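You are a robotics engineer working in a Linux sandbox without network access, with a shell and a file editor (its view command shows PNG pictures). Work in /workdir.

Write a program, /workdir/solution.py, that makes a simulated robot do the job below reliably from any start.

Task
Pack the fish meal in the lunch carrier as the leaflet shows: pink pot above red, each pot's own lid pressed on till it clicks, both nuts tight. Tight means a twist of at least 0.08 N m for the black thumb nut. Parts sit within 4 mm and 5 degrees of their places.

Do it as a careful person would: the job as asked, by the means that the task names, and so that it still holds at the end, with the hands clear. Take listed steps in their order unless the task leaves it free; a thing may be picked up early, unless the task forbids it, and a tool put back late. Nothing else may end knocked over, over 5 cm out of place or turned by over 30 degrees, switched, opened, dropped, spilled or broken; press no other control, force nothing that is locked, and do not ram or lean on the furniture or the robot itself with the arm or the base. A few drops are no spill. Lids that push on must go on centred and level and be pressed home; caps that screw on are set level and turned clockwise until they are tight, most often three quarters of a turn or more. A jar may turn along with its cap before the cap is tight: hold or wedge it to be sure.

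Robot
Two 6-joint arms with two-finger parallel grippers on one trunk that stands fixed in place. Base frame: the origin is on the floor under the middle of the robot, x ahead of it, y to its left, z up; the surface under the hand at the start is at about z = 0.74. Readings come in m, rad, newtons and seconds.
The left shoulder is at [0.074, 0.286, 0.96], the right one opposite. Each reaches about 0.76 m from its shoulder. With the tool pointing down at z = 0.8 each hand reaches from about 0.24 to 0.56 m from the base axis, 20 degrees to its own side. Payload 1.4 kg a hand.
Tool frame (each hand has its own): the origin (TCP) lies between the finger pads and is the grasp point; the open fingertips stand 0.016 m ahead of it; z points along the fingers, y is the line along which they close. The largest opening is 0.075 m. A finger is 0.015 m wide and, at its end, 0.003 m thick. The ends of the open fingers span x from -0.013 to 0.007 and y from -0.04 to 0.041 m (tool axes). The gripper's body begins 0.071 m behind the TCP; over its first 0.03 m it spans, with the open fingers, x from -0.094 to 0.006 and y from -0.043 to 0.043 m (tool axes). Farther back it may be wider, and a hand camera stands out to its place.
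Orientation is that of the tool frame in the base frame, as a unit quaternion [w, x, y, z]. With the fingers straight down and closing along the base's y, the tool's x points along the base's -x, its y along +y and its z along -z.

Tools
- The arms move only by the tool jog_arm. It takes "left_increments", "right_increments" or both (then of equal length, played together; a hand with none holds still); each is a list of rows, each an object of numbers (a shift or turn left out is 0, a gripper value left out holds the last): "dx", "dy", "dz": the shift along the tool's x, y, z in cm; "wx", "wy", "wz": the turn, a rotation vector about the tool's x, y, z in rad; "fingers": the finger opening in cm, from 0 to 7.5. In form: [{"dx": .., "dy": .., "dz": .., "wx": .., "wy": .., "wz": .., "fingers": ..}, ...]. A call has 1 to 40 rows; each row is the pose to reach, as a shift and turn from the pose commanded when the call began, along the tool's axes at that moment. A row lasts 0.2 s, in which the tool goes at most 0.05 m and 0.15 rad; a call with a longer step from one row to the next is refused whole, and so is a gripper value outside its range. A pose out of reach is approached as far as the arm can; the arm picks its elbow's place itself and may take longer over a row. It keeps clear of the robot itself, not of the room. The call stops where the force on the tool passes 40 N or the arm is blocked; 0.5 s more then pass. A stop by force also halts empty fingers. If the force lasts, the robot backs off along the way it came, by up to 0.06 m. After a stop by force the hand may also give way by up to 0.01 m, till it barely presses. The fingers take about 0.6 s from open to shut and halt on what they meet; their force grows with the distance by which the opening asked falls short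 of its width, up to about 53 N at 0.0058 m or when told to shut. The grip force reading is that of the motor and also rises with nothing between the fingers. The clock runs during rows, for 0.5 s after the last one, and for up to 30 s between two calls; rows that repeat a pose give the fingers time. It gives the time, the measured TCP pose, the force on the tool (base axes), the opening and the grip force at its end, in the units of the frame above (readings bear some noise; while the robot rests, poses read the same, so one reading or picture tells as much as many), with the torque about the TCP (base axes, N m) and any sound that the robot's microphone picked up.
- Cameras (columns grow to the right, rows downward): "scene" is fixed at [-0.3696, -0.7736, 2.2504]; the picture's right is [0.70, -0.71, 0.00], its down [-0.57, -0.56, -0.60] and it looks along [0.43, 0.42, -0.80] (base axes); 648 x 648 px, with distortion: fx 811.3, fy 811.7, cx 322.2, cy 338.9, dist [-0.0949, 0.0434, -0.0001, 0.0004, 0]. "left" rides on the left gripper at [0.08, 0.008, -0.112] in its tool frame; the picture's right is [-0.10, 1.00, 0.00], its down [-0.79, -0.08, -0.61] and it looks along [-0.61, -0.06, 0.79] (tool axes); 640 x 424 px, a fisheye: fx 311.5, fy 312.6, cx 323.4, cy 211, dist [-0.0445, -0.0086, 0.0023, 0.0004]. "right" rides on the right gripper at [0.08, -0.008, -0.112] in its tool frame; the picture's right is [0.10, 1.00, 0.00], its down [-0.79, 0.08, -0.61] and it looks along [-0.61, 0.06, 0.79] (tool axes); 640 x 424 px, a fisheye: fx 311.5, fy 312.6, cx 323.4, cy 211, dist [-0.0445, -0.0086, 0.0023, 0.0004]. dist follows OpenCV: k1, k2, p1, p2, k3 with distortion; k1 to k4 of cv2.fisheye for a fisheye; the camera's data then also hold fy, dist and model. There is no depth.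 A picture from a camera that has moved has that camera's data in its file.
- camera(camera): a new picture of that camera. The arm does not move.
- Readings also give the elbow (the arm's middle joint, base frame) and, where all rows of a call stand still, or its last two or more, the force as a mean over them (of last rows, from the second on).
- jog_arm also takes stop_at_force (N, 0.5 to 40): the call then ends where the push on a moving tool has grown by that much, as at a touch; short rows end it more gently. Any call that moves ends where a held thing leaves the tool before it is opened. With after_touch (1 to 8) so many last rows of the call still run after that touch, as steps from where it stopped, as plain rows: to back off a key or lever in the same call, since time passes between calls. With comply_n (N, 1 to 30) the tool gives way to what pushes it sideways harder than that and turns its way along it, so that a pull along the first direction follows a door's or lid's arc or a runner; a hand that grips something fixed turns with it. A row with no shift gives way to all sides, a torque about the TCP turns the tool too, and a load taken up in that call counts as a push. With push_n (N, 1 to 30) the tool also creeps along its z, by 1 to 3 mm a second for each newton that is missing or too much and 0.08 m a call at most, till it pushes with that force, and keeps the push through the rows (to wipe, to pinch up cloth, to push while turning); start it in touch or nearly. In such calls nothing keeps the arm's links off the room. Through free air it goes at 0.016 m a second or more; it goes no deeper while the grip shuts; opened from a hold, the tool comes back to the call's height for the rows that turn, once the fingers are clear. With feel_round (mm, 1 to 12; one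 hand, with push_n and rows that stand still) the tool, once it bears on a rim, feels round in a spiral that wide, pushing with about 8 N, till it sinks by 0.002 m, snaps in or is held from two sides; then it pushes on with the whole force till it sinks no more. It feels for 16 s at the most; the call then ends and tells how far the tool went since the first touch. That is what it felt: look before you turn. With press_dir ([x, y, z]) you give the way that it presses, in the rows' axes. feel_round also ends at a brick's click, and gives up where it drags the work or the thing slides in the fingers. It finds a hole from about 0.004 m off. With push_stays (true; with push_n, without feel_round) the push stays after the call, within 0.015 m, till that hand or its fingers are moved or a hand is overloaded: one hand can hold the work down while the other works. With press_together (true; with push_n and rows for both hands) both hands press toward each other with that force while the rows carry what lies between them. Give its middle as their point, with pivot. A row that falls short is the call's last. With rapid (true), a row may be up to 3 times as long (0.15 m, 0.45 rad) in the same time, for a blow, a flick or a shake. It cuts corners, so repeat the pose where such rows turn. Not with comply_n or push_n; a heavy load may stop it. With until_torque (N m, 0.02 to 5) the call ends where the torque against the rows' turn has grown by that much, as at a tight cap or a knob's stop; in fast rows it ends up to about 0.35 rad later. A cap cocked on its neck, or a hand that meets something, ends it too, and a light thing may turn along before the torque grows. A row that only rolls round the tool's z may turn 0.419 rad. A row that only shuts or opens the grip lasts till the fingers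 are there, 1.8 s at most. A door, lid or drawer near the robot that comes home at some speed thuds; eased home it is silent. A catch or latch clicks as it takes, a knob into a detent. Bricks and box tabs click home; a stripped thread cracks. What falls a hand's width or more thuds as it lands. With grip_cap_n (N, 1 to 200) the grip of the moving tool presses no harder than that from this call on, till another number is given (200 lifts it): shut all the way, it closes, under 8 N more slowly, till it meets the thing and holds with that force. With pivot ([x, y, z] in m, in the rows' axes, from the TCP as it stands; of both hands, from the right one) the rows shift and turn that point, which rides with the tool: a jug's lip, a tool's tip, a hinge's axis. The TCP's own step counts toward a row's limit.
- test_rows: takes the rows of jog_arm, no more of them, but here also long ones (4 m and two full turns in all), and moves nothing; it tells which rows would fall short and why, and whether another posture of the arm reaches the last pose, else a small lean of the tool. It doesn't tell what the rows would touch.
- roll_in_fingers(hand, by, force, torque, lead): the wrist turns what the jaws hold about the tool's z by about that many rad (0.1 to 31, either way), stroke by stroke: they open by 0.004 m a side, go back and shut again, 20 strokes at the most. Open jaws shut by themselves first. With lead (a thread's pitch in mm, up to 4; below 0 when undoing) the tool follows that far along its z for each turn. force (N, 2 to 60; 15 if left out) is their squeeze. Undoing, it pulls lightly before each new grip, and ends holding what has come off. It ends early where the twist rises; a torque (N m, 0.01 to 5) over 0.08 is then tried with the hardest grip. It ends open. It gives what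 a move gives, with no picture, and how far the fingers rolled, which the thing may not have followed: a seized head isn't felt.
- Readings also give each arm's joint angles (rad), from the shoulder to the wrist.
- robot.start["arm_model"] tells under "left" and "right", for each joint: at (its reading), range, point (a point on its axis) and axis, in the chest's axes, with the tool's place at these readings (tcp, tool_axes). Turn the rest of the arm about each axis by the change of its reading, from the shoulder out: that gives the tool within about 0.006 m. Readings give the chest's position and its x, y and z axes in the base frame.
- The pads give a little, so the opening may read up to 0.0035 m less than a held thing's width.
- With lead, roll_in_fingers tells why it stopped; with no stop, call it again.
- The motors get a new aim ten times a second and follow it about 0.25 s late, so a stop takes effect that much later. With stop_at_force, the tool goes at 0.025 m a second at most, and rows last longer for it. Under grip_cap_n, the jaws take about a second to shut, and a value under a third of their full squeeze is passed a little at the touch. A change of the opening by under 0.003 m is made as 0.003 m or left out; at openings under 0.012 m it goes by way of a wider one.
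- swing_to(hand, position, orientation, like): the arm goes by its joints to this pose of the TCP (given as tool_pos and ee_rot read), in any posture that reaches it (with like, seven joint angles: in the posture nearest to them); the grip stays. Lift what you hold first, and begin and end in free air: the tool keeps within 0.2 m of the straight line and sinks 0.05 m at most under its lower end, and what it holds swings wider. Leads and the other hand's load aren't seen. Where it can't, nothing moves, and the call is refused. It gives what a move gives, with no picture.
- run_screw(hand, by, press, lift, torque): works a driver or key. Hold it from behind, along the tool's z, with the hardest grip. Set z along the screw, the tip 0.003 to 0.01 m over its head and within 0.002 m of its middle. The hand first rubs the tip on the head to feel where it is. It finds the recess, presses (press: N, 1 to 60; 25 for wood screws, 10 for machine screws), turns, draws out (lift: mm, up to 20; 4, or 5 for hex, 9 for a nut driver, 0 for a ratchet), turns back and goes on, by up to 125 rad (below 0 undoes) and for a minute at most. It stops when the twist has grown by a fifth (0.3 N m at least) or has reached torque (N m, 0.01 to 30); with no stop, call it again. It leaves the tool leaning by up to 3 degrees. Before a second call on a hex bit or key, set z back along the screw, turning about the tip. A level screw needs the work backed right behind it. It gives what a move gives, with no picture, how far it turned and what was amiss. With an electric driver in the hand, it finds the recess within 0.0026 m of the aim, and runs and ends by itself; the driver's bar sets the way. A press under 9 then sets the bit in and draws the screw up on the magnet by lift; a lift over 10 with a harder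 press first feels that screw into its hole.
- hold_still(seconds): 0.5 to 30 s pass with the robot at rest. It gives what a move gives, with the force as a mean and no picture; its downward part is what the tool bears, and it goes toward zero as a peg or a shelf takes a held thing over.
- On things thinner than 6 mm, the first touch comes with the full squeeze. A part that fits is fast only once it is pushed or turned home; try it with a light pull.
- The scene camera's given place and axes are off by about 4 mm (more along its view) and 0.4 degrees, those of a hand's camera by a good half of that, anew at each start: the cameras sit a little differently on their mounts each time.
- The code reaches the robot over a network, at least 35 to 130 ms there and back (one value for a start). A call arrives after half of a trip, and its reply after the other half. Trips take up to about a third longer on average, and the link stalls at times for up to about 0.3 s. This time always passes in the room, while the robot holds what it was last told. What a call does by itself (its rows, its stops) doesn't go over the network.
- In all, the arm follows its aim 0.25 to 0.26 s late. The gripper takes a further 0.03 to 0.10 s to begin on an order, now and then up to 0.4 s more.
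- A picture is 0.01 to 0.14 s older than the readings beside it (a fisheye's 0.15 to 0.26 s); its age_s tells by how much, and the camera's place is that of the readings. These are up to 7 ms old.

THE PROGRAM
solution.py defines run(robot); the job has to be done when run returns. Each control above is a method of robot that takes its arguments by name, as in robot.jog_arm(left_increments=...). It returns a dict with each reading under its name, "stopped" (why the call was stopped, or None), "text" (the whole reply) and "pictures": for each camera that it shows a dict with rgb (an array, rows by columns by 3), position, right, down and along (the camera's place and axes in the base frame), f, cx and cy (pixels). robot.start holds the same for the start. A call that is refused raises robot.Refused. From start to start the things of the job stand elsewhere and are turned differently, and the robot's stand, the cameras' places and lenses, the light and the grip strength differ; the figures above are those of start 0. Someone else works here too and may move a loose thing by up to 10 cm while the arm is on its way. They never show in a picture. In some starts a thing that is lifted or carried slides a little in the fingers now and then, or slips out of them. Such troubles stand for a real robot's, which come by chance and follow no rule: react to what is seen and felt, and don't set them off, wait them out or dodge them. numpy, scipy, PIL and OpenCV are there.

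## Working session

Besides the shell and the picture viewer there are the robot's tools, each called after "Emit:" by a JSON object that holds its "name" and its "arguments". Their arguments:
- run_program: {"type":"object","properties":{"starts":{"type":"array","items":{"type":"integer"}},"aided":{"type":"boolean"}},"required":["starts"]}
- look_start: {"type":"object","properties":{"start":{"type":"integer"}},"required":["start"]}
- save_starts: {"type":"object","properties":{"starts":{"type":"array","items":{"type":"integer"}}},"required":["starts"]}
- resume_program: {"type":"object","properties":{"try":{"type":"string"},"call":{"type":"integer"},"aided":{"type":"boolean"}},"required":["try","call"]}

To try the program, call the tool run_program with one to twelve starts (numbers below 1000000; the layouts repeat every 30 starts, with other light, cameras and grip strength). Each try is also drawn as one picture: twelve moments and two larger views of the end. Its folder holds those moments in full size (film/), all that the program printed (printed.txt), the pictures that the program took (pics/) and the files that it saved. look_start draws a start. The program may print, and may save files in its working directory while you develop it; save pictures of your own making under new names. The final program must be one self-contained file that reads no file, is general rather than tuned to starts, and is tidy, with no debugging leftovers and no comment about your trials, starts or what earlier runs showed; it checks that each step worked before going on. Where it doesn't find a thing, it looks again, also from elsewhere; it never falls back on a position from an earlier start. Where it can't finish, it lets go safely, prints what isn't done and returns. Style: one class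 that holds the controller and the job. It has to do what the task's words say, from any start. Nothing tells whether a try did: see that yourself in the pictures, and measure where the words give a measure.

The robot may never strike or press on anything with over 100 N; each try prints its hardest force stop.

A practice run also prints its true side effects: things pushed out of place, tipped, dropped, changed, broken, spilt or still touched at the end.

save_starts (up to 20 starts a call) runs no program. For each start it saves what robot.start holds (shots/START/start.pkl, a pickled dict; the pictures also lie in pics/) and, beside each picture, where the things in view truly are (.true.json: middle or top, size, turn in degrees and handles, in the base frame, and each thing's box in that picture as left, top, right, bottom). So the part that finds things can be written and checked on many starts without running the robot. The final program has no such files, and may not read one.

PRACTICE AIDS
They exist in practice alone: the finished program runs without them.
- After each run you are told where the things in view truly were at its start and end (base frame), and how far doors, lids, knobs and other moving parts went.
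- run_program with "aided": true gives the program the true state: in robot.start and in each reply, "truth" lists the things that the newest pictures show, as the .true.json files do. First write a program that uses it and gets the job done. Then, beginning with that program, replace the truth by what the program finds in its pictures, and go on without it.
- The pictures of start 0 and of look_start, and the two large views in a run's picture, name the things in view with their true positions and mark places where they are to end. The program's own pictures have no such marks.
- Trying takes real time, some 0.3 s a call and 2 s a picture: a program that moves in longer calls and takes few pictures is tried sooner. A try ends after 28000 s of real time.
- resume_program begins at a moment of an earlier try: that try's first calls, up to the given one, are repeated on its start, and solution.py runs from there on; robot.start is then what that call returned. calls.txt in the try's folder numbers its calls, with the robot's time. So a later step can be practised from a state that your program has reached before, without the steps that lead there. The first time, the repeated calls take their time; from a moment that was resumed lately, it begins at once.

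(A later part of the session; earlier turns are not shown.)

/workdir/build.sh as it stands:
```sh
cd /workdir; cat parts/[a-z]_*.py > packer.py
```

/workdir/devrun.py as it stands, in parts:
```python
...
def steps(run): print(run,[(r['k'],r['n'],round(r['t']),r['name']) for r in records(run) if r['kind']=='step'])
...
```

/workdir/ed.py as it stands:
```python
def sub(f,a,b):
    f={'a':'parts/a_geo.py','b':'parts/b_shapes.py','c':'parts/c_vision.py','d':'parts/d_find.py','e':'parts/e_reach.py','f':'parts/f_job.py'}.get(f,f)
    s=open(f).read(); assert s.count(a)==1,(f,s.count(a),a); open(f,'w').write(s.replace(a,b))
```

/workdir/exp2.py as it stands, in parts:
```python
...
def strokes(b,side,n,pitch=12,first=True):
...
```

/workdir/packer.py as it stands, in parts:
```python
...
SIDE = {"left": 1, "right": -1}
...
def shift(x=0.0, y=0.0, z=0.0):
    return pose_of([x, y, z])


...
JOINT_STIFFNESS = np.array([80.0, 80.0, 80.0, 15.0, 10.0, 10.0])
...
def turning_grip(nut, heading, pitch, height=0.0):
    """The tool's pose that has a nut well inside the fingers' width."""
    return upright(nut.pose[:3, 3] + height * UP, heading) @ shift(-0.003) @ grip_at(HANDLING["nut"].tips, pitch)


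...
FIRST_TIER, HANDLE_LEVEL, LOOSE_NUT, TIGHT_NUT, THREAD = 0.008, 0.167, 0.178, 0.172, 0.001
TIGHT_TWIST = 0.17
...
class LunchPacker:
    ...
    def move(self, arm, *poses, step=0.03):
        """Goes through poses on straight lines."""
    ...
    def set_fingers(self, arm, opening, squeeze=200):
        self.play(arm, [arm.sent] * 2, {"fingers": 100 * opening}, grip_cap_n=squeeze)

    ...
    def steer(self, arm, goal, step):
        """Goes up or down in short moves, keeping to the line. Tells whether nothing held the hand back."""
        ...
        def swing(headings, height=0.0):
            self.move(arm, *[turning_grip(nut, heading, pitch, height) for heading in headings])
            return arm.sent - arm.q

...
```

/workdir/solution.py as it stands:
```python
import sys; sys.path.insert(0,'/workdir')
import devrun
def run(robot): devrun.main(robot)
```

```bash
cd /workdir; cat ed.py; python3 - <<'E'
from ed import sub
sub('f','''        """Spins a nut down its rod in wide strokes. Near the handle the fingers grip harder and turn in small
        steps, until the nut holds the wrist back twice running: the wrist's lag behind its command is the twist."""''',
'''        """Spins a nut down its rod in wide strokes. Near the handle the fingers grip harder and turn in small
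        steps. The wrist's lag behind its command is the twist: the nut is tight when, in two strokes, it has held
        the wrist back and the wrist has sprung on as the fingers opened."""''')
sub('f','''            self.move(arm, *[turning_grip(nut, heading, pitch, height) for heading in headings])
            return arm.sent - arm.q
''','''            self.move(arm, *[turning_grip(nut, heading, pitch, height) for heading in headings])
            return arm.sent - arm.q

        def twist():
            return SIDE[hand] * JOINT_STIFFNESS[5] * (arm.trim + friction - arm.sent + arm.q)[5]
''')
sub('f','''        arm.trim, friction = (forth + back) / 2, (forth - back) / 2
''','''        arm.trim, friction, stalls = (forth + back) / 2, (forth - back) / 2, 0
''')
sub('f','''            near, firm = level < TIGHT_NUT + THREAD / 5, 0
''','''            near, twists = level < TIGHT_NUT + THREAD / 5, [0.0]
''')
sub('f','''                lag = arm.trim + friction - swing(stage, -0.002 * (stroke < 3))
                firm = firm + 1 if SIDE[hand] * lag[5] * JOINT_STIFFNESS[5] > TIGHT_TWIST else 0
                if firm == 2:
                    self.set_fingers(arm, opening)
                    self.steer(arm, shift(z=0.03) @ arm.aim, 0.008)
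                    return True
            self.set_fingers(arm, opening)
''','''                swing(stage, -0.002 * (stroke < 3))
                twists.append(twist())
                if min(twists[-2:]) > TIGHT_TWIST:
                    break
            self.set_fingers(arm, opening)
            stalls += min(twists[-2:]) > TIGHT_TWIST and twists[-1] - twist() > 0.1
            if stalls == 2:
                self.steer(arm, shift(z=0.03) @ arm.aim, 0.008)
                return True
''')
sub('f','''            arm.trim = 0.6 * arm.trim + 0.4 * (swing(sweep[::-1]) + friction)
''','''            arm.trim = arm.trim + (0.7 if near else 0.4) * (swing(sweep[::-1]) + friction - arm.trim)
''')
E
sh build.sh; sed -n '/def tighten_nut/,/def add/p' packer.py; cat mock.py | head -70
```

```text
def sub(f,a,b):
    f={'a':'parts/a_geo.py','b':'parts/b_shapes.py','c':'parts/c_vision.py','d':'parts/d_find.py','e':'parts/e_reach.py','f':'parts/f_job.py'}.get(f,f)
    s=open(f).read(); assert s.count(a)==1,(f,s.count(a),a); open(f,'w').write(s.replace(a,b))
    def tighten_nut(self, attempt, nut):
        """Spins a nut down its rod in wide strokes. Near the handle the fingers grip harder and turn in small
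        steps. The wrist's lag behind its command is the twist: the nut is tight when, in two strokes, it has held
        the wrist back and the wrist has sprung on as the fingers opened."""
        self.regain("right", attempt)
        hand, pitch, sweep = self.plan_strokes(nut)
        arm, opening = self.use(hand), HANDLING["nut"].parting
        sink = THREAD * (sweep[0] - sweep[-1]) / (2 * np.pi)

        def swing(headings, height=0.0):
            self.move(arm, *[turning_grip(nut, heading, pitch, height) for heading in headings])
            return arm.sent - arm.q

        def twist():
            return SIDE[hand] * JOINT_STIFFNESS[5] * (arm.trim + friction - arm.sent + arm.q)[5]

        self.travel(arm, turning_grip(nut, sweep[0], pitch, 0.03))
        self.set_fingers(arm, opening)
        self.confirm(arm, nut)
        self.home_in(arm, turning_grip(nut, sweep[0], pitch, 0.016), MM)
        self.steer(arm, turning_grip(nut, sweep[0], pitch), 0.005)
        # Strokes with open fingers tell the lag that the joints' own friction makes.
        forth, back = np.mean([(swing(sweep), swing(sweep[::-1])) for _ in range(3)], axis=0)
        arm.trim, friction, stalls = (forth + back) / 2, (forth - back) / 2, 0
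        for stroke, level in enumerate(np.arange(nut.seat.offset[2, 3] - sink, TIGHT_NUT - 2 * THREAD, -sink)):
            near, twists = level < TIGHT_NUT + THREAD / 5, [0.0]
            if near or stroke % 3 == 0:
                self.confirm(arm, nut)
                swing(sweep[:1])
            self.set_fingers(arm, 0, 30 if near else 16)
            if not self.holds(arm, nut):
                raise RuntimeError("the fingers missed the nut")
            for stage in np.arange(sweep[0] - 5 * DEG, sweep[-1] - DEG, -5 * DEG)[:, None] if near else [sweep]:
                swing(stage, -0.002 * (stroke < 3))
                twists.append(twist())
                if min(twists[-2:]) > TIGHT_TWIST:
                    break
            self.set_fingers(arm, opening)
            stalls += min(twists[-2:]) > TIGHT_TWIST and twists[-1] - twist() > 0.1
            if stalls == 2:
                self.steer(arm, shift(z=0.03) @ arm.aim, 0.008)
                return True
            nut.seat.offset[2, 3] = max(level, TIGHT_NUT)
            nut.pose[2, 3] = seat_pose(nut.seat)[2, 3]
            arm.trim = arm.trim + (0.7 if near else 0.4) * (swing(sweep[::-1]) + friction - arm.trim)
        raise RuntimeError("the nut does not get tight")

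    def add(self, kind, colour, seat, fasten=None):
"""kinematic mock: checks planner and flow on the true layouts (dev)"""
import sys,time,pickle,vis
from dv import *
import packer as P
class Robot:
    class Refused(Exception): pass
    def __init__(s,start):
        s.start=pickle.load(open(f'shots/{start}/start.pkl','rb')); s.cmd={h:pose_of(s.start[h+'_tool_pos'],Rotation.from_quat(np.roll(s.start[h+'_ee_rot'],-1)).as_matrix()) for h in SIDE}; s.w={h:.075 for h in SIDE}; s.t=0; s.n=0; s.path=[]
    def rep(s,text=''):
        r={'stopped':None,'text':text}; s.n+=1
        for h in SIDE: r[h+'_tool_pos']=s.cmd[h][:3,3]; r[h+'_ee_rot']=np.roll(Rotation.from_matrix(s.cmd[h][:3,:3]).as_quat(),1); r[h+'_gripper_width']=s.w[h]
        return r
    def swing_to(s,hand,position,orientation): s.cmd[hand]=pose_of(position,Rotation.from_quat(np.roll(orientation,-1)).as_matrix()); return s.rep()
    def test_rows(s,**k):
        assert len(list(k.values())[0])<=40; return {'text':'every row is in reach'}
    def jog_arm(s,grip_cap_n=None,**k):
        (key,rows),=k.items(); h=key.split('_')[0]; assert 0<len(rows)<=40; o=last=s.cmd[h]
        for r in rows:
            p=o@pose_of([r[a]/100 for a in('dx','dy','dz')],Rotation.from_rotvec([r[a] for a in('wx','wy','wz')]).as_matrix())
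            assert np.linalg.norm(p[:3,3]-last[:3,3])<.05 and np.linalg.norm(rotvec(p@inverse(last)))<.15,'long row'
            last=p; s.path.append((h,p))
            if 'fingers' in r: s.w[h]=max(r['fingers']/100,s.expect)
        s.cmd[h]=last; s.t+=.2*len(rows)+.6; return s.rep('snap' if s.snap else '')
    expect=0; snap=False
P.JOINT_STIFFNESS[:]=1e9
class M(LunchPacker):
    def explore(s,attempt):
        for h in SIDE: s.survey(s.use(h),0)
        s.things=[from_truth(t) for t in vis.truth(s.st) if known(t)]
        y=[t for t in s.things if t.kind=='frame'][0].pose[1,3]
        s.trays=TR.get(s.st) or [np.float32([[.24,y+k*.16],[.58,y+k*.16],[.58,y+k*.45],[.24,y+k*.45]]) for k in(1,-1)]
        return True
    def shoot(s,arm): return None
    def look(s,arm,target=None):
        s.looks+=1
        if arm.held: arm.held.pose=s.tool(arm)@arm.grasp
        if s.stack: s.restack()
        s.snaps.append((arm.hand,s.tool(arm),arm.width,pickle.dumps([(t.kind,t.pose) for t in s.things]),arm.held and arm.held.kind,target and target.kind,len(s.stack)))
        return 1
    def set_fingers(s,arm,o,squeeze=200):
        s.robot.expect=0
        if o==0 and s.tgt: s.robot.expect=HANDLING[s.tgt.kind].width
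        super().set_fingers(arm,o,squeeze)
    def pick(s,arm,thing,grip):
        s.tgt=thing; super().pick(arm,thing,grip); s.tgt=None
    def press_lid(s,a,lid):
        s.robot.snap=True; r=super().press_lid(a,lid); s.robot.snap=False; return r
    def tighten_nut(s,a,nut):
        s.tgt=nut
        try: super().tighten_nut(a,nut)
        except RuntimeError as e:
            if 'tight' not in str(e): raise
        s.move(s.active,shift(z=.035)@s.active.aim); s.tgt=None; return True
    def plan_strokes(s,nut):
        r=super().plan_strokes(nut); a=s.arms[r[0]]; D=drums_of([t for t in s.things if t is not nut]); PP=[turning_grip(nut,h,r[1]) for h in r[2]]
        print('  strokes',np.round(nut.pose[:2,3],2),r[0],round(r[1]/DEG),np.round(r[2][[0,-1]]/DEG),'room %.0f slack %.2f'%(1e3*min(clearance(p,hand_points(.033),D) for p in PP),min(slack(a,shift(z=.03)@p) for p in PP))); return r
    def insert(s,arm,seat):
        super().insert(arm,seat); s.move(arm,s.over(arm,seat,0))
    def let_go(s,arm):
        if arm.held.kind=='frame' or not s.inserting: s.move(arm,shift(z=.008)@arm.aim)
        return super().let_go(arm)
    inserting=True; tgt=None; looks=0
    def set_down(s,arm,seat):
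        s.inserting=False; super().set_down(arm,seat); s.inserting=True
    def plan(s,arm,thing,seats,obs):
        t0=time.time(); p=super().plan(arm,thing,seats,obs); how=HANDLING[thing.kind]
        if p:
            D=np.r_[drums_of([t for t in obs if t is not thing]),rims_of(s.trays)]; g=seat_pose(p.seat)@p.grip; hd=lambda T:np.arctan2(-T[0,1],T[1,1])/DEG
            msg='cost %.1f pitch %3.0f hd %4.0f -> %4.0f  room %.0f %.0f slack %.2f %.2f'%(p.cost,np.arcsin(p.pose[2,0])/-DEG,hd(p.pose),hd(g),clearance(p.pose,hand_points(how.opening),D)*1e3,clearance(g,hand_points(how.parting),D)*1e3,slack(arm,p.pose),slack(arm,g))
        else: msg='none'
```

```bash
cd /workdir; python3 mock.py 0 2>&1 | tail -3 | cut -c1-200; cp solution.py tmp/stub.py; cp packer.py solution.py; rm -rf tmp/parts_025; cp -r parts tmp/parts_025
```

```text
  strokes [ 0.39 -0.05] left 24 [-17. -77.] room 7 slack 0.43
The lunch carrier is packed.
  calls 1394 sim 1840 looks 204 cpu 20
```

Emit:
{"name": "run_program", "arguments": {"starts": [61,32,65,39,40,42,44,45,48,49], "aided": false}}

```text
start 61: the program ran to its end; ended at 1990 s after 1731 calls; force stops 0; side effects: none; picture: runs/025_start61/film.png
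truly, at the start (base frame, m): carrier frame middle [0.542, 0.012, 0.833], turned -177.0 degrees; rice tier middle [0.557, 0.437, 0.769], turned -43.0 degrees; cup tier middle [0.562, 0.295, 0.769], turned -43.0 degrees; cup tier middle [0.397, 0.432, 0.769], turned -43.0 degrees; red dip pot middle [0.607, -0.303, 0.76], turned -90.0 degrees; yellow dip pot middle [0.607, -0.17, 0.76], turned -90.0 degrees; pink dip pot middle [0.562, -0.37, 0.76], turned -90.0 degrees; green dip pot middle [0.562, -0.237, 0.76], turned -90.0 degrees; round carrier cover middle [0.402, 0.29, 0.754], turned -88.0 degrees; carrier handle middle [0.377, -0.23, 0.765], turned -90.0 degrees; red dip lid middle [0.467, -0.237, 0.749], turned -90.0 degrees; yellow dip lid middle [0.467, -0.37, 0.749], turned -90.0 degrees; pink dip lid middle [0.512, -0.17, 0.749], turned -90.0 degrees; green dip lid middle [0.512, -0.303, 0.749], turned -90.0 degrees; black thumb nut middle [0.307, -0.286, 0.747], turned 16.0 degrees; black thumb nut middle [0.333, -0.396, 0.752], turned -68.0 degrees
truly, at the end (base frame, m): carrier frame middle [0.35, 0.006, 0.833], turned 135.0 degrees; rice tier middle [0.351, 0.005, 0.773], turned -46.0 degrees; cup tier middle [0.351, 0.006, 0.865], turned -45.0 degrees; cup tier middle [0.351, 0.006, 0.819], turned -45.0 degrees; round carrier cover middle [0.351, 0.007, 0.896], turned -135.0 degrees; carrier handle middle [0.35, 0.007, 0.928], turned -45.0 degrees; black thumb nut middle [0.299, 0.057, 0.919], turned 105.0 degrees; black thumb nut middle [0.4, -0.046, 0.919], turned -20.0 degrees; left lunch tray middle [0.479, 0.364, 0.745], turned -88.0 degrees; right lunch tray middle [0.492, -0.27, 0.745], turned -90.0 degrees
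The lunch carrier is packed.

start 32: the program ran to its end; ended at 2232 s after 1921 calls; force stops 0; side effects: none; picture: runs/025_start32/film.png
truly, at the start (base frame, m): carrier frame middle [0.548, -0.025, 0.833], turned 88.0 degrees; rice tier middle [0.558, 0.376, 0.769], turned -46.0 degrees; cup tier middle [0.555, 0.234, 0.769], turned -46.0 degrees; cup tier middle [0.398, 0.379, 0.769], turned -46.0 degrees; red dip pot middle [0.607, -0.303, 0.76], turned -90.0 degrees; yellow dip pot middle [0.76, -0.256, 0.756], turned -172.0 degrees; pink dip pot middle [0.562, -0.369, 0.76], turned -90.0 degrees; green dip pot middle [0.609, -0.238, 0.76], turned -5.0 degrees; round carrier cover middle [0.395, 0.237, 0.754], turned -91.0 degrees; carrier handle middle [0.377, -0.23, 0.765], turned -90.0 degrees; red dip lid middle [0.467, -0.236, 0.749], turned -90.0 degrees; yellow dip lid middle [0.48, -0.383, 0.749], turned -134.0 degrees; pink dip lid middle [0.512, -0.17, 0.749], turned -90.0 degrees; green dip lid middle [0.512, -0.303, 0.749], turned -90.0 degrees; black thumb nut middle [0.633, -0.399, 0.751], turned 118.0 degrees; black thumb nut middle [0.539, -0.224, 0.751], turned 174.0 degrees
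truly, at the end (base frame, m): carrier frame middle [0.334, -0.002, 0.833], turned 113.0 degrees; rice tier middle [0.335, -0.002, 0.773], turned -67.0 degrees; cup tier middle [0.334, -0.002, 0.865], turned -67.0 degrees; cup tier middle [0.335, -0.003, 0.819], turned -67.0 degrees; round carrier cover middle [0.334, -0.002, 0.896], turned -149.0 degrees; carrier handle middle [0.334, -0.002, 0.928], turned 113.0 degrees; black thumb nut middle [0.362, -0.069, 0.919], turned -109.0 degrees; black thumb nut middle [0.307, 0.064, 0.919], turned -133.0 degrees; left lunch tray middle [0.476, 0.306, 0.745], turned -91.0 degrees; right lunch tray middle [0.492, -0.27, 0.745], turned -90.0 degrees
Trying again: the fingers don't get down round the yellow pot
Trying again: the green pot is not where it was
Trying again: stopped in row 4 (right hand): the held thing left the tool; the commanded pose is now the measured one
The lunch carrier is packed.

start 65: the program ran to its end; ended at 2090 s after 1846 calls; force stops 0; side effects: none; picture: runs/025_start65/film.png
truly, at the start (base frame, m): carrier frame middle [0.418, -0.028, 0.833], turned 169.0 degrees; rice tier middle [0.472, 0.401, 0.769], turned -45.0 degrees; cup tier middle [0.472, 0.259, 0.769], turned -45.0 degrees; cup tier middle [0.312, 0.401, 0.769], turned -45.0 degrees; red dip pot middle [0.518, -0.32, 0.76], turned -92.0 degrees; yellow dip pot middle [0.493, -0.194, 0.76], turned -88.0 degrees; pink dip pot middle [0.456, -0.395, 0.76], turned -88.0 degrees; green dip pot middle [0.451, -0.262, 0.76], turned -88.0 degrees; round carrier cover middle [0.312, 0.259, 0.754], turned -90.0 degrees; carrier handle middle [0.266, -0.262, 0.765], turned -88.0 degrees; red dip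 lid middle [0.356, -0.265, 0.749], turned -88.0 degrees; yellow dip lid middle [0.361, -0.398, 0.749], turned -88.0 degrees; pink dip lid middle [0.398, -0.197, 0.749], turned -88.0 degrees; green dip lid middle [0.403, -0.33, 0.749], turned -88.0 degrees; black thumb nut middle [0.225, -0.285, 0.752], turned 103.0 degrees; black thumb nut middle [0.225, -0.356, 0.752], turned -70.0 degrees
truly, at the end (base frame, m): carrier frame middle [0.358, 0.002, 0.833], turned 131.0 degrees; rice tier middle [0.359, 0.002, 0.773], turned -49.0 degrees; cup tier middle [0.359, 0.003, 0.865], turned -49.0 degrees; cup tier middle [0.359, 0.003, 0.819], turned -49.0 degrees; round carrier cover middle [0.358, 0.003, 0.896], turned -109.0 degrees; carrier handle middle [0.359, 0.002, 0.928], turned -49.0 degrees; black thumb nut middle [0.311, 0.056, 0.919], turned -179.0 degrees; black thumb nut middle [0.406, -0.052, 0.919], turned -8.0 degrees; right lunch tray middle [0.382, -0.298, 0.745], turned -88.0 degrees; left lunch tray middle [0.392, 0.33, 0.745], turned -90.0 degrees
Trying again: the cup tier is not where it was
The lunch carrier is packed.

start 39: the program ran to its end; ended at 2160 s after 1972 calls; force stops 0; side effects: none; picture: runs/025_start39/film.png
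truly, at the start (base frame, m): carrier frame middle [0.482, 0.088, 0.833], turned 94.0 degrees; rice tier middle [0.463, 0.453, 0.769], turned -44.0 degrees; cup tier middle [0.467, 0.311, 0.769], turned -44.0 degrees; cup tier middle [0.303, 0.449, 0.769], turned -44.0 degrees; red dip pot middle [0.53, -0.249, 0.76], turned -162.0 degrees; yellow dip pot middle [0.507, -0.07, 0.76], turned -90.0 degrees; pink dip pot middle [0.462, -0.269, 0.76], turned -90.0 degrees; green dip pot middle [0.462, -0.136, 0.76], turned -90.0 degrees; round carrier cover middle [0.307, 0.307, 0.754], turned -89.0 degrees; carrier handle middle [0.277, -0.13, 0.765], turned -90.0 degrees; red dip lid middle [0.367, -0.136, 0.749], turned -90.0 degrees; yellow dip lid middle [0.299, -0.272, 0.749], turned 88.0 degrees; pink dip lid middle [0.412, -0.07, 0.749], turned -90.0 degrees; green dip lid middle [0.412, -0.203, 0.749], turned -90.0 degrees; black thumb nut middle [0.209, -0.152, 0.747], turned 110.0 degrees; black thumb nut middle [0.543, -0.144, 0.751], turned 105.0 degrees
truly, at the end (base frame, m): carrier frame middle [0.336, 0.063, 0.833], turned 132.0 degrees; rice tier middle [0.337, 0.063, 0.773], turned -48.0 degrees; cup tier middle [0.337, 0.064, 0.865], turned -48.0 degrees; cup tier middle [0.337, 0.064, 0.819], turned -48.0 degrees; round carrier cover middle [0.337, 0.064, 0.896], turned -127.0 degrees; carrier handle middle [0.336, 0.064, 0.928], turned -47.0 degrees; black thumb nut middle [0.288, 0.117, 0.919], turned -130.0 degrees; black thumb nut middle [0.384, 0.009, 0.919], turned -164.0 degrees; left lunch tray middle [0.385, 0.38, 0.745], turned -89.0 degrees; right lunch tray middle [0.392, -0.17, 0.745], turned -90.0 degrees; lunch carrier leaflet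 middle [0.67, 0.13, 0.873], turned -90.0 degrees
Trying again: the black nut does not sit in its place
The lunch carrier is packed.

start 40: the program ran to its end; ended at 1960 s after 1685 calls; force stops 0; side effects: none; picture: runs/025_start40/film.png
truly, at the start (base frame, m): carrier frame middle [0.528, 0.072, 0.833], turned -64.0 degrees; rice tier middle [0.566, 0.482, 0.769], turned -50.0 degrees; cup tier middle [0.554, 0.341, 0.769], turned -50.0 degrees; cup tier middle [0.407, 0.496, 0.769], turned -50.0 degrees; red dip pot middle [0.607, -0.253, 0.76], turned -90.0 degrees; yellow dip pot middle [0.627, -0.103, 0.76], turned 18.0 degrees; pink dip pot middle [0.562, -0.319, 0.76], turned -90.0 degrees; green dip pot middle [0.562, -0.186, 0.76], turned -90.0 degrees; round carrier cover middle [0.395, 0.354, 0.754], turned -95.0 degrees; carrier handle middle [0.356, -0.219, 0.765], turned -87.0 degrees; red dip lid middle [0.433, -0.205, 0.749], turned 159.0 degrees; yellow dip lid middle [0.467, -0.319, 0.749], turned -90.0 degrees; pink dip lid middle [0.512, -0.12, 0.749], turned -90.0 degrees; green dip lid middle [0.512, -0.253, 0.749], turned -90.0 degrees; black thumb nut middle [0.626, -0.192, 0.751], turned 1.0 degrees; black thumb nut middle [0.346, -0.349, 0.751], turned -68.0 degrees
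truly, at the end (base frame, m): carrier frame middle [0.339, 0.029, 0.833], turned -57.0 degrees; rice tier middle [0.34, 0.03, 0.773], turned -57.0 degrees; cup tier middle [0.34, 0.03, 0.865], turned -57.0 degrees; cup tier middle [0.34, 0.03, 0.819], turned -57.0 degrees; round carrier cover middle [0.341, 0.029, 0.896], turned -161.0 degrees; carrier handle middle [0.338, 0.03, 0.928], turned -56.0 degrees; black thumb nut middle [0.379, -0.031, 0.919], turned 82.0 degrees; black thumb nut middle [0.3, 0.089, 0.919], turned 5.0 degrees; left lunch tray middle [0.48, 0.418, 0.745], turned -95.0 degrees; right lunch tray middle [0.492, -0.219, 0.745], turned -90.0 degrees
Trying again: the red lid is not where it was
The lunch carrier is packed.

start 42: the program ran to its end; ended at 1985 s after 1739 calls; force stops 0; side effects: none; picture: runs/025_start42/film.png
truly, at the start (base frame, m): carrier frame middle [0.463, -0.008, 0.833], turned 177.0 degrees; rice tier middle [0.472, 0.404, 0.769], turned -49.0 degrees; cup tier middle [0.462, 0.263, 0.769], turned -49.0 degrees; cup tier middle [0.313, 0.416, 0.769], turned -49.0 degrees; red dip pot middle [0.507, -0.303, 0.76], turned -90.0 degrees; yellow dip pot middle [0.606, -0.275, 0.756], turned -162.0 degrees; pink dip pot middle [0.462, -0.37, 0.76], turned -90.0 degrees; green dip pot middle [0.462, -0.237, 0.76], turned -90.0 degrees; round carrier cover middle [0.303, 0.274, 0.754], turned -94.0 degrees; carrier handle middle [0.277, -0.23, 0.765], turned -90.0 degrees; red dip lid middle [0.367, -0.237, 0.749], turned -90.0 degrees; yellow dip lid middle [0.367, -0.37, 0.749], turned -90.0 degrees; pink dip lid middle [0.412, -0.17, 0.749], turned -90.0 degrees; green dip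 lid middle [0.412, -0.303, 0.749], turned -90.0 degrees; black thumb nut middle [0.196, -0.247, 0.747], turned -157.0 degrees; black thumb nut middle [0.257, -0.37, 0.751], turned -90.0 degrees
truly, at the end (base frame, m): carrier frame middle [0.351, 0.011, 0.833], turned 130.0 degrees; rice tier middle [0.352, 0.01, 0.773], turned -50.0 degrees; cup tier middle [0.352, 0.011, 0.865], turned -50.0 degrees; cup tier middle [0.352, 0.011, 0.819], turned -50.0 degrees; round carrier cover middle [0.351, 0.011, 0.896], turned -94.0 degrees; carrier handle middle [0.351, 0.012, 0.928], turned -50.0 degrees; black thumb nut middle [0.397, -0.044, 0.919], turned 163.0 degrees; black thumb nut middle [0.305, 0.066, 0.919], turned 75.0 degrees; left lunch tray middle [0.387, 0.339, 0.745], turned -94.0 degrees; right lunch tray middle [0.392, -0.27, 0.745], turned -90.0 degrees
The lunch carrier is packed.

start 44: the program ran to its end; ended at 1980 s after 1637 calls; force stops 0; side effects: none; picture: runs/025_start44/film.png
truly, at the start (base frame, m): carrier frame middle [0.411, -0.109, 0.833], turned -177.0 degrees; rice tier middle [0.472, 0.322, 0.769], turned -49.0 degrees; cup tier middle [0.462, 0.18, 0.769], turned -49.0 degrees; cup tier middle [0.313, 0.333, 0.769], turned -49.0 degrees; red dip pot middle [0.528, -0.466, 0.76], turned 14.0 degrees; yellow dip pot middle [0.615, -0.334, 0.756], turned 44.0 degrees; pink dip pot middle [0.462, -0.469, 0.76], turned -90.0 degrees; green dip pot middle [0.503, -0.35, 0.76], turned 8.0 degrees; round carrier cover middle [0.302, 0.192, 0.754], turned -94.0 degrees; carrier handle middle [0.277, -0.33, 0.765], turned -90.0 degrees; red dip lid middle [0.367, -0.336, 0.749], turned -90.0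 degrees; yellow dip lid middle [0.367, -0.469, 0.749], turned -90.0 degrees; pink dip lid middle [0.412, -0.27, 0.749], turned -90.0 degrees; green dip lid middle [0.412, -0.403, 0.749], turned -90.0 degrees; black thumb nut middle [0.309, -0.47, 0.751], turned -90.0 degrees; black thumb nut middle [0.262, -0.501, 0.752], turned -9.0 degrees
truly, at the end (base frame, m): carrier frame middle [0.343, 0.0, 0.833], turned 124.0 degrees; rice tier middle [0.343, 0.0, 0.773], turned -56.0 degrees; cup tier middle [0.343, 0.0, 0.865], turned -56.0 degrees; cup tier middle [0.343, 0.0, 0.819], turned -56.0 degrees; round carrier cover middle [0.343, 0.0, 0.896], turned -119.0 degrees; carrier handle middle [0.344, 0.0, 0.928], turned -56.0 degrees; black thumb nut middle [0.302, 0.059, 0.919], turned 44.0 degrees; black thumb nut middle [0.383, -0.06, 0.919], turned 164.0 degrees; left lunch tray middle [0.387, 0.257, 0.745], turned -94.0 degrees; right lunch tray middle [0.392, -0.37, 0.745], turned -90.0 degrees
The lunch carrier is packed.

start 45: the program ran to its end; ended at 469 s after 388 calls; force stops 0; side effects: none; picture: runs/025_start45/film.png
truly, at the start (base frame, m): carrier frame middle [0.501, 0.069, 0.833], turned -119.0 degrees; rice tier middle [0.509, 0.497, 0.769], turned -40.0 degrees; cup tier middle [0.521, 0.356, 0.769], turned -40.0 degrees; cup tier middle [0.349, 0.484, 0.769], turned -40.0 degrees; red dip pot middle [0.546, -0.26, 0.76], turned -91.0 degrees; yellow dip pot middle [0.74, -0.233, 0.756], turned -176.0 degrees; pink dip pot middle [0.501, -0.326, 0.76], turned -91.0 degrees; green dip pot middle [0.502, -0.193, 0.76], turned -90.0 degrees; round carrier cover middle [0.361, 0.342, 0.754], turned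 -85.0 degrees; carrier handle middle [0.281, -0.179, 0.765], turned -94.0 degrees; red dip lid middle [0.407, -0.192, 0.749], turned -91.0 degrees; yellow dip lid middle [0.406, -0.325, 0.749], turned -91.0 degrees; pink dip lid middle [0.453, -0.126, 0.749], turned -90.0 degrees; green dip lid middle [0.451, -0.259, 0.749], turned -91.0 degrees; black thumb nut middle [0.367, -0.253, 0.751], turned 156.0 degrees; black thumb nut middle [0.299, -0.354, 0.752], turned 12.0 degrees
truly, at the end (base frame, m): carrier frame middle [0.344, 0.007, 0.833], turned -46.0 degrees; rice tier middle [0.345, 0.008, 0.773], turned -46.0 degrees; cup tier middle [0.521, 0.356, 0.769], turned -40.0 degrees; cup tier middle [0.345, 0.008, 0.819], turned -46.0 degrees; red dip pot middle [0.546, -0.26, 0.76], turned -91.0 degrees; yellow dip pot middle [0.82, -0.276, 0.756], turned -176.0 degrees; pink dip pot middle [0.501, -0.326, 0.76], turned -91.0 degrees; green dip pot middle [0.502, -0.193, 0.76], turned -90.0 degrees; round carrier cover middle [0.361, 0.342, 0.754], turned -85.0 degrees; carrier handle middle [0.281, -0.179, 0.765], turned -94.0 degrees; red dip lid middle [0.407, -0.192, 0.749], turned -91.0 degrees; yellow dip lid middle [0.406, -0.325, 0.749], turned -91.0 degrees; pink dip lid middle [0.453, -0.126, 0.749], turned -90.0 degrees; green dip lid middle [0.451, -0.259, 0.749], turned -91.0 degrees; black thumb nut middle [0.367, -0.253, 0.751], turned 156.0 degrees; black thumb nut middle [0.299, -0.354, 0.752], turned 12.0 degrees
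Trying again: stopped in row 4 (left hand): the held thing left the tool; the commanded pose is now the measured one
Trying again: the yellow pot is not where it was
Trying again: no grip reaches the yellow pot
Trying again: no grip reaches the yellow pot
Trying again: no grip reaches the yellow pot
While freeing the right hand: a pose on the way is out of reach
While freeing the right hand: a pose on the way is out of reach
While freeing the right hand: a pose on the way is out of reach
Stopped: the right hand can't be freed
Not done: cup tier, cover, handle, red pot, yellow pot, green pot, pink pot, red lid, yellow lid, green lid, pink lid, black nut, black nut

start 48: the program ran to its end; ended at 2138 s after 1921 calls; force stops 0; side effects: none; picture: runs/025_start48/film.png
truly, at the start (base frame, m): carrier frame middle [0.422, 0.122, 0.833], turned -120.0 degrees; rice tier middle [0.472, 0.498, 0.769], turned -52.0 degrees; cup tier middle [0.456, 0.357, 0.769], turned -52.0 degrees; cup tier middle [0.313, 0.517, 0.769], turned -52.0 degrees; red dip pot middle [0.529, -0.273, 0.76], turned -153.0 degrees; yellow dip pot middle [0.507, -0.057, 0.76], turned 159.0 degrees; pink dip pot middle [0.453, -0.283, 0.76], turned 8.0 degrees; green dip pot middle [0.502, -0.182, 0.76], turned 1.0 degrees; round carrier cover middle [0.297, 0.376, 0.754], turned -97.0 degrees; carrier handle middle [0.277, -0.13, 0.765], turned -90.0 degrees; red dip lid middle [0.333, -0.144, 0.749], turned -170.0 degrees; yellow dip lid middle [0.367, -0.269, 0.749], turned -90.0 degrees; pink dip lid middle [0.412, -0.07, 0.749], turned -90.0 degrees; green dip lid middle [0.412, -0.203, 0.749], turned -90.0 degrees; black thumb nut middle [0.324, -0.212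, 0.751], turned -69.0 degrees; black thumb nut middle [0.255, -0.25, 0.751], turned -178.0 degrees
truly, at the end (base frame, m): carrier frame middle [0.334, 0.068, 0.833], turned -45.0 degrees; rice tier middle [0.335, 0.069, 0.773], turned -45.0 degrees; cup tier middle [0.335, 0.069, 0.865], turned -45.0 degrees; cup tier middle [0.335, 0.068, 0.819], turned 135.0 degrees; round carrier cover middle [0.335, 0.068, 0.896], turned -162.0 degrees; carrier handle middle [0.334, 0.068, 0.928], turned -45.0 degrees; black thumb nut middle [0.385, 0.017, 0.919], turned -14.0 degrees; black thumb nut middle [0.284, 0.12, 0.919], turned -41.0 degrees; left lunch tray middle [0.384, 0.437, 0.745], turned -97.0 degrees; right lunch tray middle [0.392, -0.17, 0.745], turned -90.0 degrees; lunch carrier leaflet middle [0.67, 0.13, 0.873], turned -90.0 degrees
Trying again: a pose is out of reach
The lunch carrier is packed.

start 49: the program ran to its end; ended at 2100 s after 1743 calls; force stops 0; side effects: none; picture: runs/025_start49/film.png
truly, at the start (base frame, m): carrier frame middle [0.555, 0.052, 0.833], turned -54.0 degrees; rice tier middle [0.562, 0.439, 0.769], turned -48.0 degrees; cup tier middle [0.555, 0.297, 0.769], turned -48.0 degrees; cup tier middle [0.402, 0.448, 0.769], turned -48.0 degrees; red dip pot middle [0.622, -0.206, 0.76], turned 26.0 degrees; yellow dip pot middle [0.602, -0.126, 0.76], turned -93.0 degrees; pink dip pot middle [0.57, -0.303, 0.76], turned -172.0 degrees; green dip pot middle [0.554, -0.191, 0.76], turned -93.0 degrees; round carrier cover middle [0.395, 0.306, 0.754], turned -93.0 degrees; carrier handle middle [0.369, -0.176, 0.765], turned -93.0 degrees; red dip lid middle [0.459, -0.186, 0.749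], turned -93.0 degrees; yellow dip lid middle [0.453, -0.319, 0.749], turned -93.0 degrees; pink dip lid middle [0.507, -0.122, 0.749], turned -93.0 degrees; green dip lid middle [0.501, -0.255, 0.749], turned -93.0 degrees; black thumb nut middle [0.364, -0.35, 0.752], turned 51.0 degrees; black thumb nut middle [0.342, -0.292, 0.751], turned -100.0 degrees
truly, at the end (base frame, m): carrier frame middle [0.35, 0.022, 0.833], turned -61.0 degrees; rice tier middle [0.351, 0.021, 0.773], turned -61.0 degrees; cup tier middle [0.351, 0.023, 0.865], turned -61.0 degrees; cup tier middle [0.351, 0.022, 0.819], turned -61.0 degrees; round carrier cover middle [0.351, 0.023, 0.896], turned -144.0 degrees; carrier handle middle [0.35, 0.022, 0.928], turned -61.0 degrees; black thumb nut middle [0.385, -0.041, 0.919], turned 132.0 degrees; black thumb nut middle [0.315, 0.085, 0.919], turned -18.0 degrees; left lunch tray middle [0.479, 0.373, 0.745], turned -93.0 degrees; right lunch tray middle [0.483, -0.221, 0.745], turned -93.0 degrees
Trying again: the cup tier is not where it was
The lunch carrier is packed.
```

```bash
cd /workdir; cat parts/a_geo.py; tail -32 runs/025_start45/calls.txt | cut -c1-200
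```

```text
"""Packs a lunch carrier with two arms, guided by the hand cameras.

Poses are 4 x 4 matrices in the base frame. A twist is (shift, turn) about the base origin.
"""
from collections import Counter
from itertools import combinations, product
from types import SimpleNamespace

import cv2
import numpy as np
from scipy.spatial.transform import Rotation

MM = 0.001
DEG = np.pi / 180
UP = np.array([0.0, 0.0, 1.0])
SIDE = {"left": 1, "right": -1}


# ---------------------------------------------------------------- poses

def skew(v):
    return np.array([[0, -v[2], v[1]], [v[2], 0, -v[0]], [-v[1], v[0], 0]])


def screw(twist):
    """The motion that a twist makes in unit time."""
    angle = np.linalg.norm(twist[3:]) + 1e-7
    k = skew(twist[3:]) / angle
    sine, versine = np.sin(angle), 2 * np.sin(angle / 2) ** 2
    drift = np.eye(3) + versine / angle * k + (1 - sine / angle) * k @ k
    return pose_of(drift @ twist[:3], np.eye(3) + sine * k + versine * k @ k)


def pose_of(position, axes=np.eye(3)):
    pose = np.eye(4)
    pose[:3, :3], pose[:3, 3] = axes, position
    return pose


def turn(axis, angle):
    """A turn about the x (0), y (1) or z (2) axis."""
    pose, i, j = np.eye(4), (axis + 1) % 3, (axis + 2) % 3
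    pose[i, i] = pose[j, j] = np.cos(angle)
    pose[j, i] = np.sin(angle)
    pose[i, j] = -pose[j, i]
    return pose


def shift(x=0.0, y=0.0, z=0.0):
    return pose_of([x, y, z])


def inverse(pose):
    return pose_of(-pose[:3, 3] @ pose[:3, :3], pose[:3, :3].T)


def apply(pose, points):
    return np.asarray(points) @ pose[:3, :3].T + pose[:3, 3]


def rotvec(pose):
    return Rotation.from_matrix(pose[:3, :3]).as_rotvec()


def yaw_of(pose):
    return np.arctan2(pose[1, 0], pose[0, 0])


def tilt_of(pose):
    return np.arccos(np.clip(pose[2, 2], -1, 1))


def upright(position, yaw=0.0):
    return pose_of(position) @ turn(2, yaw)


def wrap(angle, period=2 * np.pi):
    return (angle + period / 2) % period - period / 2


def apart(a, b):
    """Distance of two poses as seen from above."""
    return np.linalg.norm(a[:2, 3] - b[:2, 3])


def about(point):
    """The twists of three shifts and three turns about a point, as columns."""
    return np.block([[np.eye(3), skew(point)], [np.zeros((3, 3)), np.eye(3)]])


def pointing(heading, pitch, lean=0.0):
    """The tool pointing down, tipped toward a heading and leaning to one side."""
    return turn(2, heading) @ turn(0, lean) @ turn(1, np.pi - pitch)


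# ---------------------------------------------------------------- the arms

JOINT_LOW = np.array([-2.583, -1.536, 0.3, -1.536, 0.035, -2.059])
JOINT_HIGH = np.array([3.019, 2.059, 3.054, 1.536, 3.107, 2.059])
JOINT_STIFFNESS = np.array([80.0, 80.0, 80.0, 15.0, 10.0, 10.0])
JOINT_ERROR = np.array([0.5, 0.4, 0.5, 3.0, 2.5, 3.0]) * DEG
JOINT_PLAY = np.array([0.1, 0.1, 0.12, 0.17, 0.14, 0.12]) * DEG
UPPER_ARM, FOREARM, WRIST = 0.264, (0.245, 0.06), 0.074


def shoulder(hand):
    return np.array([0.06, 0.3 * SIDE[hand], 0.96])


def forward(hand, q):
    """The tool's pose at these joint angles, and the twist of each joint."""
    s = SIDE[hand]
    links = ((shoulder(hand), 2, -s, q[0]), ((0.02, 0, 0), 1, 1, q[1]),
             ((0, 0, UPPER_ARM), 1, 1, q[2] - np.pi / 2), ((FOREARM[0], 0, FOREARM[1]), 1, 1, q[3]),
             ((WRIST, 0, 0), 2, s, q[4] - np.pi / 2), ((0, 0, 0), 0, -s, q[5]))
    pose, twists = np.eye(4), np.empty((6, 6))
    for i, (offset, axis, sign, angle) in enumerate(links):
        pose = pose @ pose_of(offset) @ turn(axis, sign * angle)
        twists[3:, i] = sign * pose[:3, axis]
        twists[:3, i] = skew(pose[:3, 3]) @ twists[3:, i]
    return pose @ shift(0.1663, 0, -0.044) @ turn(1, np.pi / 2), twists


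def backward(hand, pose):
    """The joint angles for a pose of the tool, or None if it is out of reach."""
    s = SIDE[hand]
    wrist = apply(pose, (-0.044, 0, -0.1663)) - shoulder(hand)
    azimuth = np.arctan2(wrist[1], wrist[0])
    rest = turn(2, -azimuth) @ pose @ turn(1, -np.pi / 2)
    yaw = np.arcsin(np.clip(rest[1, 0], -1, 1))
    pitch = wrap(np.arctan2(-rest[2, 0], rest[0, 0]) - np.pi / 2) + np.pi / 2
    rest = turn(2, -yaw) @ turn(1, -pitch) @ rest
    out, up = np.hypot(*wrist[:2]) - 0.02 - WRIST * np.cos(pitch), wrist[2] + WRIST * np.sin(pitch)
    forearm = np.hypot(*FOREARM)
    cosine = (out ** 2 + up ** 2 - UPPER_ARM ** 2 - forearm ** 2) / (2 * UPPER_ARM * forearm)
    if abs(cosine) > 1:
        return None
    bend = np.arccos(cosine)
    lift = np.arctan2(out, up) - np.arctan2(forearm * np.sin(bend), UPPER_ARM + forearm * cosine)
    elbow = bend + np.arctan2(FOREARM[1], FOREARM[0])
    return np.array([-s * azimuth, lift, elbow, pitch - lift - elbow + np.pi / 2,
                     np.pi / 2 + s * yaw, -s * np.arctan2(rest[2, 1], rest[1, 1])])


def placed(arm, q):
    """Where the tool truly is at these joint readings."""
    return shift(*arm.fix[6:9]) @ forward(arm.hand, q + arm.fix[:6])[0]


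def angles_for(arm, pose):
    q = backward(arm.hand, shift(*-arm.fix[6:9]) @ pose)
    return None if q is None else q - arm.fix[:6]


def slack(arm, pose):
    """How far the joints stay from their stops at a pose; below 0 if it is out of reach."""
    q = angles_for(arm, pose)
    return -1.0 if q is None else min((q - JOINT_LOW).min(), (JOINT_HIGH - q).min())


def camera_mount(hand):
    axes = Rotation.from_euler("ZYX", [90 + 5.6 * SIDE[hand], 0, -37.73], degrees=True).as_matrix()
    return pose_of([0.0795, 0.0078 * SIDE[hand], -0.1114], axes)

357 419.8 s jog_arm
358 421.8 s jog_arm
359 421.9 s camera
360 426.2 s jog_arm
361 426.3 s camera
362 429.1 s jog_arm
363 429.2 s camera
364 432.9 s jog_arm
365 433.0 s camera
366 436.4 s jog_arm
367 436.5 s camera
368 441.2 s jog_arm
369 442.0 s jog_arm
370 442.1 s camera
371 445.9 s jog_arm
372 446.0 s camera
373 449.4 s jog_arm
374 449.6 s camera
375 451.9 s swing_to
376 452.9 s jog_arm
377 454.1 s jog_arm
378 455.1 s swing_to
379 456.1 s jog_arm
380 457.4 s jog_arm
381 458.4 s swing_to
382 459.4 s jog_arm
383 460.2 s swing_to
384 461.2 s jog_arm
385 462.0 s swing_to
386 463.0 s jog_arm
387 465.5 s jog_arm
388 468.9 s jog_arm
```

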